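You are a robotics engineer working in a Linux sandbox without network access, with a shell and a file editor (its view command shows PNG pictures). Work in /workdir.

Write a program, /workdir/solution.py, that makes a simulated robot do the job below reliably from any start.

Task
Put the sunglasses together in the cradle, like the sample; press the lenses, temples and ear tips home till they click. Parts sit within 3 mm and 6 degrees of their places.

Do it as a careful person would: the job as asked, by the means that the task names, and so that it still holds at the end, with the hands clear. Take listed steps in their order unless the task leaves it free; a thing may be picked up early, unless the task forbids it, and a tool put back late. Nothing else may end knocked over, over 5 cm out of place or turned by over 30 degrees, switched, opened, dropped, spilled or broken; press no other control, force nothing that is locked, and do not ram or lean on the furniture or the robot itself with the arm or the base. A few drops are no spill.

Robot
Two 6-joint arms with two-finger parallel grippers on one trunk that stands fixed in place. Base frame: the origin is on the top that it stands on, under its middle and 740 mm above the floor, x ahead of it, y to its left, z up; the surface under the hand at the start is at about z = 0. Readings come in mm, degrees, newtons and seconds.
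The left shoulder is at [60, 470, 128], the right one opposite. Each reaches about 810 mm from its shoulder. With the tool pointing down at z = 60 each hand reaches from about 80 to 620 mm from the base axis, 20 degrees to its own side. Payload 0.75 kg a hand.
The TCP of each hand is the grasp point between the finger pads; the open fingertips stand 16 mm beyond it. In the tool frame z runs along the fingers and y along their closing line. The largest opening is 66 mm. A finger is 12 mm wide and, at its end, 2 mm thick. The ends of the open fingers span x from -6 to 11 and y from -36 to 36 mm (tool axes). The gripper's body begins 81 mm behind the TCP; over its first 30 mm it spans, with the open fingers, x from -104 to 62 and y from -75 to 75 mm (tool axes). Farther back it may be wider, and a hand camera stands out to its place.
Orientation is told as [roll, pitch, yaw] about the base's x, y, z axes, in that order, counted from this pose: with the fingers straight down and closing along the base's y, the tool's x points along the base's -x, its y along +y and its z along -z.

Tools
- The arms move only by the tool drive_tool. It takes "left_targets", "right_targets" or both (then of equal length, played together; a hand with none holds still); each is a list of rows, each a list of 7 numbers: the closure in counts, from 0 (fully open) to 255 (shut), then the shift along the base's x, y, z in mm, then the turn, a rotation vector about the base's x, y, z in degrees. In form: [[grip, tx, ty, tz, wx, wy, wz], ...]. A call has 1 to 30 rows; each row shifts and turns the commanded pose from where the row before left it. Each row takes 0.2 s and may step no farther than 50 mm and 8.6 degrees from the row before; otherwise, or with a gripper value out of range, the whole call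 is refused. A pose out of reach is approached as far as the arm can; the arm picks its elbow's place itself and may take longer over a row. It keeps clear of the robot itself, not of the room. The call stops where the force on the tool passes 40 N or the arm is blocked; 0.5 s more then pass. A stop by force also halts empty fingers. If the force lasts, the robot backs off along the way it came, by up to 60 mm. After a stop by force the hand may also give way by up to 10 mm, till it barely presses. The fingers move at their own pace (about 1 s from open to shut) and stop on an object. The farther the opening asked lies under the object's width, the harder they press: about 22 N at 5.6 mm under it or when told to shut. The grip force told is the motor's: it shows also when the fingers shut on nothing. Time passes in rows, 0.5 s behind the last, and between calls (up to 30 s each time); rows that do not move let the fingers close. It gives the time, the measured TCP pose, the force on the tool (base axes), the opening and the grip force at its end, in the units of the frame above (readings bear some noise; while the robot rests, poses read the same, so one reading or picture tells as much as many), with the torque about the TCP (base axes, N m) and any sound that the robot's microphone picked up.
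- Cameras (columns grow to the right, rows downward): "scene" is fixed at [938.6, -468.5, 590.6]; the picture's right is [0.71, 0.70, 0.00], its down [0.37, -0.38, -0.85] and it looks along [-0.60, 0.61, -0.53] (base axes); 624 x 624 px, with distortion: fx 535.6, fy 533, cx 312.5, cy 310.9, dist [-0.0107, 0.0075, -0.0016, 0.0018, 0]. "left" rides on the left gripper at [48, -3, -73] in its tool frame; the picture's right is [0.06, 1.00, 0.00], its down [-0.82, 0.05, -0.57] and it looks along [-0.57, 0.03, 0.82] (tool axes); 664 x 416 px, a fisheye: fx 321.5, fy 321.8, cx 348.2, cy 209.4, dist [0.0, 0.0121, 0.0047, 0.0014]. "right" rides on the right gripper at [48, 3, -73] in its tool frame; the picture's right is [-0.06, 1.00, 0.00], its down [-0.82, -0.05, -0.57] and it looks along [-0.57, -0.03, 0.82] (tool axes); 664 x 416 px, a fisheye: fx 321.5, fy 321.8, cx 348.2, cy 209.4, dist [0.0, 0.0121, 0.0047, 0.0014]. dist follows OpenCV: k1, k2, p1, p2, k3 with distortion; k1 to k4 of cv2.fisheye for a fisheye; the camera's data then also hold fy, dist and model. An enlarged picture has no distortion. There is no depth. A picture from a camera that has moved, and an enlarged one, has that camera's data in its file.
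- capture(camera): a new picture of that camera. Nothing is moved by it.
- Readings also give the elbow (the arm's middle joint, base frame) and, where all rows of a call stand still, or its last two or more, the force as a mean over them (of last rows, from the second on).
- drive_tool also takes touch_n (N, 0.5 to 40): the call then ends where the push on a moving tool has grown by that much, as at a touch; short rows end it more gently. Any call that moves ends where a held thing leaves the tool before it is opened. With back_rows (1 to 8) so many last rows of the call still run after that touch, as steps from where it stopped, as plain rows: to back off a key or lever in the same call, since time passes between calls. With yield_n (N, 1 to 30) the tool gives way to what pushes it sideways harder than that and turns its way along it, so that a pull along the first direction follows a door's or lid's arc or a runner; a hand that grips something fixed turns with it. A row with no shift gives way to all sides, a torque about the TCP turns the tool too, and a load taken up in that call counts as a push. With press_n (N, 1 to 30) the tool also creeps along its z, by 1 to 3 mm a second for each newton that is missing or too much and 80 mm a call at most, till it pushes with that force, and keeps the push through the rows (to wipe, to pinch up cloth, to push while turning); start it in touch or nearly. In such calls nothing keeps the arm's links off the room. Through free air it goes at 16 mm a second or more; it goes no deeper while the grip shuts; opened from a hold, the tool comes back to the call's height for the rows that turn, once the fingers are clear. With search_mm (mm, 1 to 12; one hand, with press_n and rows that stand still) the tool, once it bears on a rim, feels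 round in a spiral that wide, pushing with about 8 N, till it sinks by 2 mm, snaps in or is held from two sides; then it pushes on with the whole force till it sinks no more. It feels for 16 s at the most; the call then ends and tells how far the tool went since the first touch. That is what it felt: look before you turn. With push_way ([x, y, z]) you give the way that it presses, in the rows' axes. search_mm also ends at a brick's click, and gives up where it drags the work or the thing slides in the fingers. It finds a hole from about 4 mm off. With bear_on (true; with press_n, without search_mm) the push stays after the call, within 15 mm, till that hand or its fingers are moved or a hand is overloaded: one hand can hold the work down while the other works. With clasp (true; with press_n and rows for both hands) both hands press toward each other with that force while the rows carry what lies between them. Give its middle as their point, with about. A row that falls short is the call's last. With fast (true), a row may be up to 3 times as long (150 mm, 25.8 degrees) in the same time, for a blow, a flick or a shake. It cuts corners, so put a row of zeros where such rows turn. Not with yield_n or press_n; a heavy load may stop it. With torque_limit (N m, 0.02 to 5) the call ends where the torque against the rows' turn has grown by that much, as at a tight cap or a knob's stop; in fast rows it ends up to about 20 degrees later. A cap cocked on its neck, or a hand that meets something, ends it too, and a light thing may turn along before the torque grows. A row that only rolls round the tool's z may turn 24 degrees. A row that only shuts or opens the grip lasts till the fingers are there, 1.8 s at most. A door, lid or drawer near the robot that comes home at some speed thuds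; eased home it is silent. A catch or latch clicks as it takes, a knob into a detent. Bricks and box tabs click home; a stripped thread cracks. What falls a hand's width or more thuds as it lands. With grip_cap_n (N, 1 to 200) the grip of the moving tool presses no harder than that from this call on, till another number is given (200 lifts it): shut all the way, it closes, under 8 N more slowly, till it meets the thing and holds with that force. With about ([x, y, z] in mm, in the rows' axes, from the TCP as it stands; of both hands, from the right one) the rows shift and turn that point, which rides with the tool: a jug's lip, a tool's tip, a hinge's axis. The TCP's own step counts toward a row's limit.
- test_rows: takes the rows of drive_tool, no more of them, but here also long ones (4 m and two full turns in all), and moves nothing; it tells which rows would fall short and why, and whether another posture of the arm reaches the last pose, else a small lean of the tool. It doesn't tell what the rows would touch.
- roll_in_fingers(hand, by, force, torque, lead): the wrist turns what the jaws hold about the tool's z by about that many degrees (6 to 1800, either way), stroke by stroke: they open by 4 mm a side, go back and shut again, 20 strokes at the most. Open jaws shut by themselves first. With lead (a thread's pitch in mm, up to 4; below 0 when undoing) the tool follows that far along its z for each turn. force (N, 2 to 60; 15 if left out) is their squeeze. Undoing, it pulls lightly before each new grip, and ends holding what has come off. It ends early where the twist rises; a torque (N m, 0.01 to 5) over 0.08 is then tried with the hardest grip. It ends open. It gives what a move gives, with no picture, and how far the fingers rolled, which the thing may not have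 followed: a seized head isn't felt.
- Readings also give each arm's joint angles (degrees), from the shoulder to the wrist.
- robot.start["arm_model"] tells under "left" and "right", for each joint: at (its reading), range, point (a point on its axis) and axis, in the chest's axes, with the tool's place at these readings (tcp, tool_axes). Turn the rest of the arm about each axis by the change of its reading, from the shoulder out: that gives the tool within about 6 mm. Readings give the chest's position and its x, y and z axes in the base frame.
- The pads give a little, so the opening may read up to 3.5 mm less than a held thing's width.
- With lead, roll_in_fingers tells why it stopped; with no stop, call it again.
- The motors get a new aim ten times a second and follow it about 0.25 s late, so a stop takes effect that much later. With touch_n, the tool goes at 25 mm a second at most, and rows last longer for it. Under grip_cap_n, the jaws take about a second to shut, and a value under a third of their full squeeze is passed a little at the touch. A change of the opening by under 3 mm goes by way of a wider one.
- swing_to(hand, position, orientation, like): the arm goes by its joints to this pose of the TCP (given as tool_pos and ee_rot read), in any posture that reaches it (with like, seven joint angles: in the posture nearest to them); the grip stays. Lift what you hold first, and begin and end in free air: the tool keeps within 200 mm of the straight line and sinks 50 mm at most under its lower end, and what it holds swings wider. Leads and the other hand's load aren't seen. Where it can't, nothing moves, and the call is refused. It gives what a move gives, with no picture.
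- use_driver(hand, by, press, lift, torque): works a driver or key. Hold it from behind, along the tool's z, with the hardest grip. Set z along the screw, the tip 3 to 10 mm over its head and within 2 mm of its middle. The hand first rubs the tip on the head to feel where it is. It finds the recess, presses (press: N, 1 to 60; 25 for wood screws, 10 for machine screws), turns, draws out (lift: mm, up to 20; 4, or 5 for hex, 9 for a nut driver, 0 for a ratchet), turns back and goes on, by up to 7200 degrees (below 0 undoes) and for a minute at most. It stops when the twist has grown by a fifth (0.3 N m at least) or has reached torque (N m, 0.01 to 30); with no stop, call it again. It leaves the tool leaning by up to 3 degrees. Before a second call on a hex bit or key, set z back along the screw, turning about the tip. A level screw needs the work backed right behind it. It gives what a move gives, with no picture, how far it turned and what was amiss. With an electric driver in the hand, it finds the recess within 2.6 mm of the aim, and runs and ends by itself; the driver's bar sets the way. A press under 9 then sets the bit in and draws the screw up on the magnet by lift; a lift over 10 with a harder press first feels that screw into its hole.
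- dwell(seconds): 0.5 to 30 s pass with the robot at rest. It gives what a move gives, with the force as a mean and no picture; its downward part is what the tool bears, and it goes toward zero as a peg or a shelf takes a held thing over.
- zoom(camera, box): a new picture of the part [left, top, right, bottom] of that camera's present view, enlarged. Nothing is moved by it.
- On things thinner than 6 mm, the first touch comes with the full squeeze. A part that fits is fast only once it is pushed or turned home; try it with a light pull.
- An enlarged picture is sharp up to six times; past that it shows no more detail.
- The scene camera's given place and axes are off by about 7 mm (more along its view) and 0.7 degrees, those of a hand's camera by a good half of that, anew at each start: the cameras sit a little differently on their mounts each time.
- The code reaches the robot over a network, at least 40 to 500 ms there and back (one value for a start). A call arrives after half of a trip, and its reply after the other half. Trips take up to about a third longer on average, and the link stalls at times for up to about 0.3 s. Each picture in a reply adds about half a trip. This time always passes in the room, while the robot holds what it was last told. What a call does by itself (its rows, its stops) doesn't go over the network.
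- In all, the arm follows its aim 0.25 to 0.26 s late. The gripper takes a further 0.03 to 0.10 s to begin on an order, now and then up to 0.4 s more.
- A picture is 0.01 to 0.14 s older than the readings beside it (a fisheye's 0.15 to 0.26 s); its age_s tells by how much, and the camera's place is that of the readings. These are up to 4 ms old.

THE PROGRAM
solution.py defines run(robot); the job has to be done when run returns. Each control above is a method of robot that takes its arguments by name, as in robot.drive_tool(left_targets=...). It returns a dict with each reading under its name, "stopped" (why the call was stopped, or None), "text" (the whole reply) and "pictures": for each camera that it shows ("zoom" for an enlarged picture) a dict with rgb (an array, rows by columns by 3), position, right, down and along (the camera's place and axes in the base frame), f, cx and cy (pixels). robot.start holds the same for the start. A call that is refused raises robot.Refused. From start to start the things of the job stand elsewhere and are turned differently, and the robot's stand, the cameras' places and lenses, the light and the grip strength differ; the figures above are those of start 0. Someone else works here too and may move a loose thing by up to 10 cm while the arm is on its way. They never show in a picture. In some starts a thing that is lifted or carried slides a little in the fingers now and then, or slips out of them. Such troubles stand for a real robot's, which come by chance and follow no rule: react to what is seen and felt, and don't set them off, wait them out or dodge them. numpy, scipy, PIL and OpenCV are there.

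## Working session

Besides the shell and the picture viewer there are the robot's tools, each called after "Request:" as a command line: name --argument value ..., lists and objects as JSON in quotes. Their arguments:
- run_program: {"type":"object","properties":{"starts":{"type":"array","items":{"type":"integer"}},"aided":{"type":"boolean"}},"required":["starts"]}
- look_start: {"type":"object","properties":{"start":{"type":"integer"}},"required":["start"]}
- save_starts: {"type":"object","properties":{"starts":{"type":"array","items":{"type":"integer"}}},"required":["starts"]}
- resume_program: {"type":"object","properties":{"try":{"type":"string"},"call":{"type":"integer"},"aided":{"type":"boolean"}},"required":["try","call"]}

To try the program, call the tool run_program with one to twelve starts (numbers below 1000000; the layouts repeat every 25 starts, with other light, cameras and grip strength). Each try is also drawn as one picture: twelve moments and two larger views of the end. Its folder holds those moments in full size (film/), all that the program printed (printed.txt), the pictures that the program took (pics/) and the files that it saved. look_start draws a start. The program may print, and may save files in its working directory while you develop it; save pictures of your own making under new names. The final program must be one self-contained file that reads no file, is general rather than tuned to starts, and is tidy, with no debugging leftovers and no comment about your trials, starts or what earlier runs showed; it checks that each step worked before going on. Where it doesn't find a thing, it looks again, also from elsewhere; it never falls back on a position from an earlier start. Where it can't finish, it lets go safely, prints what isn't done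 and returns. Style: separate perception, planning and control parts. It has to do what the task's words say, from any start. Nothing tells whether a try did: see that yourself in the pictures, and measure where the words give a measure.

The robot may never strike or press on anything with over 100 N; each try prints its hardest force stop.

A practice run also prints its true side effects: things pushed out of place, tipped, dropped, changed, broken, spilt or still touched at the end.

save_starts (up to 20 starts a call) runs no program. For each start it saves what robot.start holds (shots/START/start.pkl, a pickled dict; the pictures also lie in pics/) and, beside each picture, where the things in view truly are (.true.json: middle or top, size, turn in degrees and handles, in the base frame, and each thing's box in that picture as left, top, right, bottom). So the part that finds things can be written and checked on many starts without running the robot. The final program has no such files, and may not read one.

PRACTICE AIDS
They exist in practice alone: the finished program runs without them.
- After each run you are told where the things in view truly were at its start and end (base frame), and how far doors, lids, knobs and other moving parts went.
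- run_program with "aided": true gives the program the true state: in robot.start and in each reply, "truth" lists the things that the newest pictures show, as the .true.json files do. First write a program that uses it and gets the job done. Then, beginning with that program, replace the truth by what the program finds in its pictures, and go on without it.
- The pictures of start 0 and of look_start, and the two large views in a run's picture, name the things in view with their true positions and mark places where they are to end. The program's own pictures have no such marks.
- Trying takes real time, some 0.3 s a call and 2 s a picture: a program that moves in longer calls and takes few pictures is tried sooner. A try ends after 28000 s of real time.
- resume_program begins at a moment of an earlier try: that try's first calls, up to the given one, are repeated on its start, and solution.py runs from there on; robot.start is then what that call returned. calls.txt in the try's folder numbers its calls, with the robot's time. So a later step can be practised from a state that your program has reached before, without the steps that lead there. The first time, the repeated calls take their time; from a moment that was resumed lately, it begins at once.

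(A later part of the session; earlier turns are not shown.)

View /tmp/m.jpg

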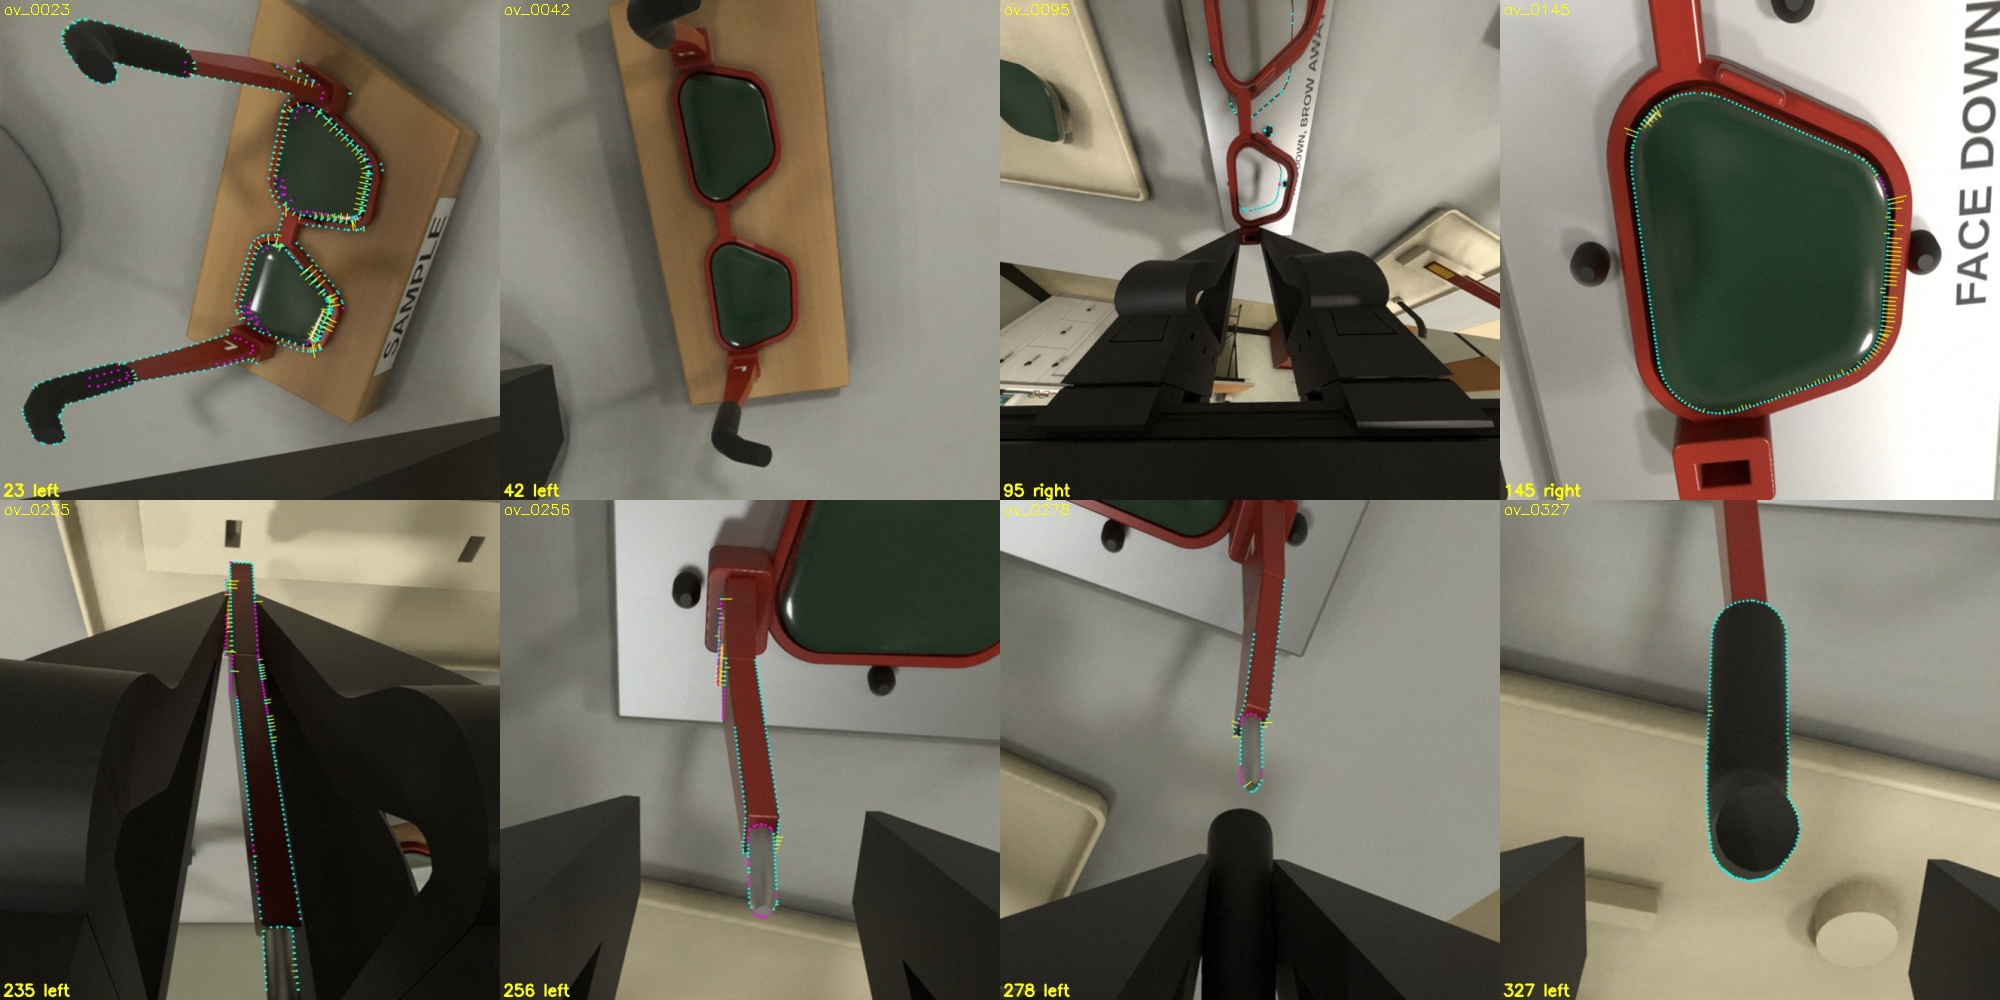

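```bash
cd /workdir; wc -l src/*.py dev/*.py; cat dev/build.sh
```

```text
   115 src/a_geometry.py
    94 src/a_shape.py
    88 src/b_robot.py
   180 src/c_things.py
   220 src/d_edges.py
    46 src/d_search.py
    65 src/e_belief.py
   108 src/f_world.py
   132 src/g_eyes.py
   226 src/h_plan.py
   139 src/k_arm.py
   260 src/m_job.py
    22 dev/aid.py
    83 dev/b_robot_old.py
    54 dev/ba.py
    77 dev/ctl0.py
   128 dev/d_edges_old.py
    39 dev/e1.py
    26 dev/e2.py
    37 dev/e3.py
    43 dev/explib.py
    69 dev/fitlib.py
    57 dev/h.py
    35 dev/kin.py
    21 dev/lib1.py
    29 dev/lib2.py
    17 dev/mont.py
    20 dev/plot.py
    42 dev/shapes0.py
    36 dev/shapes1.py
    12 dev/x1.py
    22 dev/x2.py
    47 dev/xlib.py
  2589 total
#!/bin/bash
cd /workdir; cat src/*.py dev/aid.py dev/h.py "$@" > solution.py; python3 -c "import ast;ast.parse(open('/workdir/solution.py').read())"
```

```bash
cd /workdir; cat src/m_job.py
```

```text
# ======================================================================================
# Control: the job.
# ======================================================================================

class Lost(Trouble):
    """A thing is not where it was."""

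    def __init__(self, name):
        super().__init__(f"the {name} is not seen where it was")
        self.name = name


class Job:
    """Mounts the parts one by one, and tries again where a step has not worked."""

    SURVEY = [(280, 330), (400, 90), (270, 190), (160, 130), (150, 280), (0, 240)]
    SECOND_SURVEY = [(380, 400), (400, 200), (300, 40), (180, 30), (80, 180), (-40, 330), (-60, 160)]
    FEELING = [(0, 0), (0, 0), (0, 1.3), (0, -1.3), (0.9, 0), (-0.9, 0), (0, 2.6), (0, -2.6)]

    def __init__(self, robot):
        self.robot, self.world = robot, World(robot.start)
        self.eyes = Eyes(robot, self.world)
        self.arms = {side: Arm(robot, self.world, side) for side in SIDES}
        self.mounted = []

    def run(self):
        self.prepare()
        for kind in ("frame", "lens", "temple", "ear tip"):
            for name in self.in_order([name for name, part in PARTS.items() if part.kind == kind and name not in self.mounted]):
                self.mount(name)
        for arm in self.arms.values():
            arm.park()

    def use(self, side):
        """An arm, with the other one out of its way."""
        self.arms[OTHER_SIDE[side]].park()
        return self.arms[side]

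    # Finding things.

    def prepare(self):
        for arm in self.arms.values():
            x, y, z = arm.tool[:3, 3]
            arm.aim = arm.posture(pose(TOOL_DOWN, (x, y, max(z + 15, 260))))
            arm.anchor()
        for side, arm in self.arms.items():
            arm.park()
        for side, arm in self.arms.items():
            for opening in (20, 50):
                arm.open_to(opening)
                self.eyes.look_at_fingers(side)
            arm.open_to(FULL_OPENING)
        missing = self.survey(["sample", "frame", "lens tray", "temple tray", "cradle"], self.SURVEY, 0.75)
        if set(missing) - {"sample"}:
            missing = self.survey(missing, self.SECOND_SURVEY + self.SURVEY, 0.5)
        if set(missing) - {"sample"}:
            raise Trouble("not found: " + ", ".join(missing))

    def face(self, side, target, height, swing=0.0):
        """Take a hand's camera over a point of the table. Tells whether it got there."""
        q = viewpoint(self.world, side, target, height, swing)
        if q is not None:
            self.use(side).travel(q)
        return q is not None

    def survey(self, names, targets, least_score):
        """Look over each arm's half of the table. Tells which things are still missing."""
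        for (side, way), (x, y) in itertools.product(zip(SIDES, (1, -1)), targets):
            if names and self.face(side, (x, y * way), 340):
                found = self.eyes.search(side, names, least_score)
                names = [name for name in names if name not in found]
        return names

    def find_again(self, name):
        """Look for a thing, or for what it is on: near its last place first, then everywhere."""
        world, root = self.world, name
        while world.parents[root] in world.parents:
            root = world.parents[root]
        names = [root] + [name] * (name != root and name not in self.mounted)
        last = world.pose(name)[:2, 3]
        near = [last + offset for offset in [np.zeros(2), *disc(0, 0, 90, 4)]]
        far = [np.array((x, y * way)) for x, y in self.SURVEY + self.SECOND_SURVEY for way in (1, -1)]
        sides = sorted(SIDES, key=lambda side: norm(world.linkages[side].shoulder[:2] - last))
        views = [(side, target, 260) for side in sides for target in near]
        views += [(SIDES[int(target[1] < 0)], target, 320) for target in sorted(far, key=lambda target: norm(target - last))]
        for side, target, height in views:
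            if not world.load(side):
                self.arms[side].open_to(FULL_OPENING)
            if self.face(side, target, height) and self.eyes.search(side, names, 0.55):
                return
        raise Trouble(f"the {name} is not found")

    def see(self, side, name, points=None, margin=10.0):
        """Look at a thing that is in view, or may be."""
        fit = self.eyes.look(side, name, points, margin)
        if fit.in_view and not fit.found:
            self.world.belief.loosen(name, spread((3, 3, 1), (2, 2, 4)))
            if not self.eyes.fit(side, fit.picture, name).found:
                raise Lost(name)

    # Handling parts.

    def in_order(self, names):
        """The seat that is farther from the arm comes first, so that the hand need not reach over the other."""
        def distance(name):
            side = SIDES[int(self.world.pose(name)[1, 3] < 0)]
            return norm(self.world.locate(PARTS[name].seat)[:3, 3] - self.world.linkages[side].shoulder)

        return sorted(names, key=distance, reverse=True)

    def mount(self, name):
        lost = None
        for _ in range(8):
            if lost:
                self.find_again(lost)
            try:
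                lost = None
                if self.move(name):
                    self.mounted.append(name)
                    return
            except Trouble as trouble:
                print(f"{name}: {trouble}")
                lost = trouble.name if isinstance(trouble, Lost) else None
                raise  # DEV
        raise Trouble(f"the {name} would not go in")

    def move(self, name):
        """Take a part one transfer further. Tells whether it is mounted."""
        world = self.world
        transfer = Planner(world, name).next_transfer()
        if transfer is None:
            raise Trouble(f"no arm can take the {name} to its seat")
        print('TRANSFER', name, transfer.side, transfer.grip.width, round(np.arcsin(-transfer.grip.tool[2, 0]) / DEG), round(transfer.cost, 2), transfer.goal.parent)  # DEV
        arm = self.use(transfer.side)
        for thing in ("cradle", name):
            if self.eyes.unsureness(arm.side, thing) > 5 and self.face(arm.side, world.pose(thing)[:3, 3], 230):
                self.see(arm.side, thing)
        self.take(arm, transfer)
        self.bring(arm, transfer)
        clicks = world.clicks
        self.lower(arm, transfer)
        seated, kind = transfer.goal is PARTS[name].seat, PARTS[name].kind
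        if seated and kind in ("temple", "ear tip"):
            self.press(arm, world.locate(transfer.goal)[:3, 3], world.belief.poses[name][:3, 3], clicks)
        self.release(arm, transfer)
        if seated and kind == "lens":
            self.press_lens(arm, name, clicks)
        arm.glide(backed(arm.tool, transfer.retreat))
        self.see(arm.side, name)
        return seated

    def spread_fingers(self, arm, transfer, q):
        """Open round a part as far as there is room."""
        room = Room(self.world, arm.side, [transfer.name], other_arm=False)
        gaps = {opening: min(room.gaps(q, opening)[0], 3) for opening in transfer.grip.width + np.array([17, 13, 9, 6])}
        arm.open_to(next(opening for opening, gap in gaps.items() if gap > max(gaps.values()) - 0.7))

    def take(self, arm, transfer):
        world, name, side = self.world, transfer.name, arm.side

        def grasp():
            return world.pose(name) @ transfer.grip.tool

        self.spread_fingers(arm, transfer, arm.posture(grasp()))
        arm.travel(arm.posture(backed(grasp(), transfer.retreat)))
        self.see(side, name, margin=20)
        arm.glide(backed(grasp(), transfer.retreat - 12))
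        arm.glide(backed(grasp(), 14))
        self.see(side, name)
        arm.settle(carry(backed(grasp(), 5), FINGERTIP), FINGERTIP, (1.5, 1.5, 2.5))
        if not arm.settle(carry(grasp(), FINGERTIP), FINGERTIP, (1.8, 1.8, 0.9)):
            raise Trouble("the fingers did not get round it")
        arm.open_to(0)
        print('   width', world.openings[side])  # DEV
        if not -4 < world.openings[side] - transfer.grip.width < 2.5:
            raise Trouble("the fingers missed it")
        world.attach(name, side)
        give = spread((0.3, 1, 0.2), (2, 0.7, 2)) if PARTS[name].kind == "temple" else spread((0.7, 1.5, 0.4), (2, 2, 4))
        world.belief.loosen(name, give, transfer.grip.tool @ pose(None, FINGERTIP))
        arm.glide(shifted(arm.tool, Z * (transfer.origin.depth + 25)), 5)
        fit = self.eyes.look(side, name)
        if not (fit.found or self.eyes.fit_load(side, fit.picture).found):
            raise Trouble("it is not seen in the fingers")

    def above(self, transfer, height):
        """The tool's pose with its load at a height over the goal."""
        return shifted(self.world.locate(transfer.goal), Z * height) @ inverse(self.world.belief.poses[transfer.name])

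    def see_goal(self, arm, transfer):
        if transfer.goal is PARTS[transfer.name].seat:
            self.see(arm.side, transfer.goal.parent, self.world.locate(transfer.goal)[None, :3, 3], 45 + 45 * (transfer.name == "frame"))

    def bring(self, arm, transfer):
        arm.travel(arm.posture(self.above(transfer, transfer.goal.depth + 35)))
        if not self.eyes.fit_load(arm.side, self.eyes.enlarge(arm.side, self.eyes.corners([transfer.name]), 12)).found:
            raise Trouble("it is not seen in the fingers")
        self.see_goal(arm, transfer)
        arm.glide(self.above(transfer, transfer.goal.depth + 9))
        self.see_goal(arm, transfer)

    def lower(self, arm, transfer):
        """Lower a held part into its place. Where it lands on the rim, lift it and feel round."""
        world, goal = self.world, transfer.goal
        engaged = max(0.6 * goal.depth, 2.5)
        play = 1.0 if 0 < goal.depth < 4 else 4.0
        for offset in self.FEELING:
            nose, spot = world.belief.poses[transfer.name][:3, 3], carry(world.locate(goal), (*offset, 0))
            arm.settle(spot + Z * (goal.depth + 2.5), nose, (0.6, 0.6, 1.6))
            for deeper in (0, 1.5, 3, 5):
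                arm.nudge(spot + Z * (min(engaged, goal.depth - 1) - 1.5 - deeper) - carry(arm.tool, nose), nose, may_touch=True)
                miss = carry(arm.tool, nose) - spot
                print('   lower', offset, miss.round(2))  # DEV
                if miss[2] < engaged:
                    break
            if miss[2] < engaged and norm(miss[:2]) < play:
                return
            for rise in (3, 4, 6):
                if carry(arm.tool, nose)[2] < spot[2] + goal.depth + 1:
                    arm.nudge(Z * (spot[2] + goal.depth + rise - carry(arm.tool, nose)[2]), nose, may_touch=True)
            self.unsettle()
            self.see_goal(arm, transfer)
        raise Trouble("it does not go into its place")

    def unsettle(self):
        """The cradle and the frame in it may have been pushed a little."""
        self.world.belief.loosen("cradle", spread((0.3, 0.3, 0), (0, 0, 0.15)))
        if self.world.parents["frame"] == "cradle":
            self.world.belief.loosen("frame", spread((0.6, 0.6, 0.05), (0.1, 0.05, 0.5)))

    def press(self, arm, spot, point, clicks):
        """Push harder and harder till a click has been heard, and once more."""
        for force in (2, 5, 8, 12, 18, 25):
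            clicked = self.world.clicks > clicks
            arm.push(spot, point, force)
            print('   press', force, (carry(arm.tool, point) - spot).round(2))  # DEV
            if clicked and force >= 5:
                break
        arm.relax()
        if self.world.clicks == clicks:
            raise Trouble("it does not click")

    def release(self, arm, transfer):
        self.spread_fingers(arm, transfer, arm.joints)
        fast = PARTS[transfer.name].kind in ("temple", "ear tip")
        self.world.put(transfer.name, transfer.goal.parent, transfer.goal.pose, spread(0.3, 0.7) if fast else spread((1.2, 1.2, 0.3), (0.5, 0.5, 2)))
        self.unsettle()

    def press_lens(self, arm, name, clicks):
        spot = carry(self.world.pose(name), Z * LENS_THICKNESS)
        corner = FINGERTIP - X * FINGERTIP_HALF_WIDTH * np.tanh(20 * arm.tool[2, 0])
        arm.glide(shifted(arm.tool, Z * 16))
        arm.open_to(0)
        arm.settle(spot + Z * 5, corner, (2, 2, 2))
        self.press(arm, spot, corner, clicks)
        arm.glide(shifted(arm.tool, Z * 12))
        arm.open_to(FULL_OPENING - 10)


def run(robot):
    Job(robot).run()
```

```bash
cd /workdir; cat src/k_arm.py src/g_eyes.py
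```

```text
# ======================================================================================
# Control: one arm.
# ======================================================================================

class Trouble(Exception):
    """A step has not worked."""


class Arm:
    """The joints are soft: each rests off its aim by a sag, and by a band of friction against its motion."""

    BANDS = np.array([0.25, 0.57, 0.43, 0.12, 0.06, 0.35]) * DEG
    USUAL_SAG = np.array([0, -0.9, -0.5, 0, 0, 0]) * DEG
    STIFFNESS = np.array([43, 265, 227, 20, 37, 10.4]) * 1000

    def __init__(self, robot, world, side):
        self.robot, self.world, self.side, self.linkage = robot, world, side, world.linkages[side]
        self.closure, self.sag, self.anchored = 0, self.USUAL_SAG, False
        self.aim = self.joints + self.sag

    @property
    def joints(self):
        return self.world.joints[self.side]

    @property
    def tool(self):
        return self.world.tool(self.side)

    def anchor(self):
        """Make the robot's commanded pose, which no reading tells, the known aim."""
        tool = self.linkage.tool(self.aim)
        angles = Rotation.from_matrix(tool[:3, :3] @ TOOL_DOWN).as_euler("xyz", degrees=True)
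        with contextlib.suppress(self.robot.Refused):
            self.world.note(self.robot.swing_to(hand=self.side, position=tool[:3, 3].tolist(), orientation=angles.tolist()))
            self.anchored = True

    def drive(self, aims):
        """Run a row for each of these joint aims."""
        for first in range(0, len(aims), 30):
            tools = [self.linkage.tool(q) for q in [self.aim, *aims[first:first + 30]]]
            steps = [difference(after, before) / spread(1, 1) for before, after in itertools.pairwise(tools)]
            reply = self.robot.drive_tool(**{self.side + "_targets": [[self.closure, *step.tolist()] for step in steps]})
            self.world.note(reply)
            self.aim = aims[first + len(steps) - 1]
            if reply["stopped"] or "out of reach" in reply["text"]:
                self.aim, self.anchored = self.joints + self.sag, False
                raise Trouble(f"the {self.side} arm stopped: {reply['stopped'] or 'out of reach'}")

    def follow(self, postures):
        """Pass through postures, a row for each, leading every joint by its friction."""
        leads = [(self.aim - self.joints - self.sag).clip(-self.BANDS, self.BANDS)]
        for step in np.diff([self.joints, *postures], axis=0):
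            leads.append((leads[-1] + 4 * step).clip(-self.BANDS, self.BANDS))
        self.drive(postures + self.sag + leads[1:])

    def travel(self, goal):
        """Go to a posture by a free route."""
        if not self.anchored:
            self.anchor()
        way = Room(self.world, self.side).route(self.joints, goal)
        if way is None:
            raise Trouble(f"the {self.side} arm has no free way")
        fine = np.vstack([np.linspace(first, last, int(sweep(first, last) / 8) + 2) for first, last in itertools.pairwise(way)])
        steps = np.array([difference(*pair) for pair in itertools.pairwise(map(self.linkage.tool, fine))]) / spread(38, 7)
        times = np.r_[0, np.cumsum(np.linalg.norm(steps.reshape(-1, 2, 3), axis=2).max(1))]
        marks = np.r_[np.arange(0.5, times[-1] - 0.3), max(times[-1] - 0.3, 0), times[-1]]
        self.sag = self.USUAL_SAG
        self.follow(np.array([np.interp(marks, times, joint) for joint in fine.T]).T)
        self.sag = self.sag + (goal - self.joints).clip(-0.5 * DEG, 0.5 * DEG)

    def park(self):
        heading = turn(Z * 10 * DEG * -np.sign(self.linkage.shoulder[1]))
        q = self.linkage.solve(pose(heading @ turn(Y * 10 * DEG) @ TOOL_DOWN, self.linkage.shoulder + heading @ (270, 0, 160)))
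        if sweep(q, self.joints) > 30:
            self.travel(q)

    def posture(self, tool, near=None):
        q = self.world.solve(self.side, tool, near)
        if q is None:
            raise Trouble(f"a place is out of the {self.side} arm's reach")
        return q

    def glide(self, goal, stride=10.0):
        """Take the tool straight to a pose, to within a few mm."""
        start, way = self.tool, difference(goal, self.tool)
        count = int(max(norm(way[:3]) / stride, norm(way[3:]) / (5 * DEG))) + 1
        tools = [pose(turn(step[3:]) @ start[:3, :3], start[:3, 3] + step[:3]) for step in np.linspace(0, way, count + 1)[1:]]
        postures = np.array([self.posture(tool, self.joints) for tool in tools])
        self.follow(postures)
        self.sag = self.sag + (postures[-1] - self.joints).clip(-0.5 * DEG, 0.5 * DEG)

    def nudge(self, way, point, may_touch=False):
        """Move a point of the tool by a few mm. The command only shifts, which keeps the wrist steady."""
        before, chance = self.joints, np.random.default_rng(0)
        pull = self.aim - before - self.sag
        to_joints = np.linalg.inv(self.linkage.jacobian(self.aim))[:, :3]
        to_point = self.linkage.jacobian(before, point)[:3]
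        best, noise = np.zeros(3), 0.7 * np.vstack([np.eye(3), -np.eye(3)])[:, None]
        for size in (5, 1.5, 0.5):
            steps = best + chance.normal(0, size, (600, 3))
            pulls = pull + (steps + noise) @ to_joints.T
            misses = (pulls - pulls.clip(-0.9 * self.BANDS, 0.9 * self.BANDS)) @ to_point.T - way
            best = steps[((misses ** 2).mean(0) + 0.004 * steps ** 2).sum(1).argmin()]
        aim = self.linkage.solve(shifted(self.linkage.tool(self.aim), best), self.aim)
        if aim is None:
            raise Trouble(f"the {self.side} arm is stretched out")
        self.drive([aim])
        if not may_touch:
            pull, moved_by = self.aim - self.joints - self.sag, self.joints - before
            expected = np.where(abs(moved_by) > 0.1 * DEG, np.sign(moved_by) * self.BANDS, pull.clip(-self.BANDS, self.BANDS))
            self.sag = self.sag + pull - (0.4 * pull + 0.6 * expected).clip(-self.BANDS, self.BANDS)

    def settle(self, spot, point, tolerance):
        """Bring a point of the tool to a spot, in free air. Tells whether it got there."""
        for _ in range(10):
            miss = spot - carry(self.tool, point)
            print('     settle', miss.round(2))  # DEV
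            if norm(miss / tolerance) < 1:
                return True
            self.nudge(miss, point)
        return False

    def push(self, spot, point, force):
        """Push a point of the tool down toward a spot, so that it bears on it with a force."""
        q = self.posture(shifted(self.tool, spot - carry(self.tool, point)), self.joints)
        give = -force * self.linkage.jacobian(q, point)[2] / self.STIFFNESS
        aim = q + self.sag + give + self.BANDS * np.tanh(3 * give / self.BANDS)
        self.drive([(self.aim + aim) / 2, aim])

    def relax(self):
        self.drive([self.joints + self.sag])

    def open_to(self, opening):
        closure = int(np.clip(round(255 * (1 - opening / FULL_OPENING)), 0, 255))
        if closure != self.closure:
            self.closure = closure
            self.drive([self.aim])


class Eyes:
    """Takes pictures of things and corrects the world by them."""

    def __init__(self, robot, world):
        self.robot, self.world = robot, world
        self.views = {name: Picture(data) for name, data in robot.start["pictures"].items()}

    def enlarge(self, camera, points, margin):
        """A picture that reaches a margin beyond those points that are in view."""
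        view, local = self.views[camera], carry(inverse(self.world.camera(camera).pose), points)
        local = local[(local[:, 2] > 0.62 * np.linalg.norm(local, axis=1)) & view.holds(view.project(local))]
        local = local if len(local) else np.array([30 * Z])
        flat = local[:, :2] / local[:, 2:]
        middle = (flat.min(0) + flat.max(0)) / 2
        half = max(np.ptp(flat, axis=0).max() / 2 + margin / local[:, 2].mean(), view.size[0] / view.focal[0] / 12)
        corners = np.sort(view.project(np.c_[oblong(*middle, half, half), np.ones(4)]), axis=0)
        frame = corners[1:3].clip(0, view.size).ravel().tolist()
        # A picture is older than its readings, so the arm has to rest first.
        self.world.note(self.robot.dwell(seconds=0.5))
        return Picture(self.robot.zoom(camera=camera, box=frame)["pictures"]["zoom"])

    def corners(self, names):
        return np.vstack([carry(self.world.pose(name), SHAPES[name].points) for name in names])

    def unsureness(self, camera, name):
        """The standard deviation, in mm, of a thing's place before a camera."""
        doubt = self.world.belief.doubt(self.world.camera(camera).inverse() @ self.world.estimate(name))
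        return np.sqrt(np.linalg.eigvalsh(doubt[:3, :3])[-1])

    def look(self, camera, name, points=None, margin=10.0):
        """Take a picture of a thing, or of some points on it, and fit it."""
        points = self.corners([name]) if points is None else points
        return self.fit(camera, self.enlarge(camera, points, margin + 2.5 * self.unsureness(camera, name)), name)

    def look_at_fingers(self, side):
        tips = FINGERTIP + np.outer((-0.5, 0.5), Y) * self.world.openings[side]
        return self.fit(side, self.enlarge(side, carry(self.world.tool(side), tips), 24), side)

    def fit(self, camera, picture, name):
        """Fit a thing to a picture and, if it is found, learn from that."""
        world, placed = self.world, self._placed(camera, name)
        shape, where = placed[0]
        middle = shape.centres.mean(0)
        ray = middle - inverse(where)[:3, 3]
        world.belief.assume("misfit", pose(), spread(0, 0))
        across = 0.08 + 0.0008 * norm(ray)
        world.belief.loosen("misfit", spread((across, across, 0.004 * norm(ray)), (0.3, 0.3, 0.1)), pose(facing(ray), middle))
        estimate = world.camera(camera).inverse() @ world.estimate(name) @ world.belief["misfit"]
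        fit, before = Fit(picture, placed, world.belief.doubt(estimate)), world.snapshot()
        if fit.in_view:
            world.belief.learn(estimate, fit.twist, fit.information)
            fit.polish(self._placed(camera, name)[1:])
            world.restore(before)
        if fit.found:
            world.belief.learn(estimate, fit.twist, fit.information)
        return fit

    def fit_load(self, side, picture):
        """Fit what a hand holds. Its pose in the hand is taken anew only if it is seen to have slid."""
        world, name, before = self.world, self.world.load(side), self.world.snapshot()
        pinch = inverse(world.belief.poses[name]) @ pose(None, FINGERTIP)
        for scale in (1, 4):
            world.belief.loosen(name, scale * spread((1, 0.3, 1), (1, 3, 1)), pinch)
            fit = self.fit(side, picture, name)
            if not fit.found or fit.travel() < 0.5:
                world.restore(before)
            if fit.found:
                break
        return fit

    def _placed(self, camera, name):
        eye, bodies = inverse(self.world.camera(camera).pose), self.world.bodies()
        bodies.pop((camera, "hand"), None)
        return [(shape, eye @ frame) for shape, frame in [bodies.pop(name), *bodies.values()]]

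    def search(self, camera, names, least_score):
        """Look for things anywhere in a camera's view. Tells which were found."""
        world, found, view = self.world, [], None
        world.note(self.robot.dwell(seconds=0.5))
        picture = Picture(self.robot.capture(camera=camera)["pictures"][camera])
        for name in names:
            view = view or TableView(picture, world.camera(camera).pose, self._beside_fingers(camera))
            before, guesses = world.snapshot(), []
            for rest in resting_poses(name):
                world.lay(name, rest)
                marks = [(kind, carry(world.pose(member), points)) for member in world.family(name)
                         for kind, points in MARKS.get(member, ()) if kind != CLEAR or member not in world.parents.values()]
                guesses += [(score, place @ rest) for score, place in view.candidates(marks)]
            world.restore(before)
            guesses = sorted((guess for guess in guesses if not self._taken(name, guess[1])), key=lambda guess: -guess[0])
            self.guesses = guesses  # DEV
            if guesses and guesses[0][0] > least_score:
                if self._confirm(camera, name, [frame for score, frame in guesses if score > 0.7 * guesses[0][0]]):
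                    found, view = found + [name], None
        return found

    def _beside_fingers(self, camera):
        """A mask of the view that the camera's own fingers leave."""
        view = self.views[camera]
        free = np.ones(view.size[::-1], np.float32)
        for corners, _ in fingers(self.world.openings[camera]).solids[:2] if camera in SIDES else ():
            local = carry(inverse(self.world.belief.poses[camera, "camera"]), corners)
            pixels = view.project(np.linspace(local[:, None], local, 6).reshape(-1, 3))
            cv2.fillConvexPoly(free, cv2.convexHull(pixels.astype(np.int32)), 0)
        return cv2.erode(free, np.ones((13, 13)))

    def _taken(self, name, frame):
        """Whether something that looks alike is known to be there."""
        alike = [other for other in self.world.parents if other != name and other.split()[-1] in ("sample", name.split()[-1])]
        return any(norm(difference(frame, self.world.pose(other))[:2]) < (70 if other == "sample" else 25) for other in alike)

    def _confirm(self, camera, name, guesses):
        """Try guessed poses of a thing on a closer picture, and keep the one that fits best."""
        world, before, results = self.world, self.world.snapshot(), []
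        world.lay(name, guesses[0])
        members = [member for member in world.family(name) if member in MARKS]
        picture = self.enlarge(camera, self.corners(members), 15)
        for frame in guesses:
            if norm(difference(frame, guesses[0])[:2]) < 120:
                world.restore(before)
                world.lay(name, frame)
                estimate = world.camera(camera).inverse() @ world.estimate(name) @ pose(frame[:3, :3].T)
                world.belief.learn(estimate, np.zeros(6), np.diag(spread((7, 7, 20), (20, 20, 6)) ** -2))
                fits = [self.fit(camera, picture, member) for member in members]
                if any(fit.found for fit in fits):
                    support = np.average([fit.support for fit in fits], weights=[len(fit.outline.points) for fit in fits])
                    results.append((support, world.snapshot()))
        support, best = max(results, key=lambda result: result[0], default=(0, before))
        world.restore(best if support > 0.65 else before)
        return support > 0.65
```

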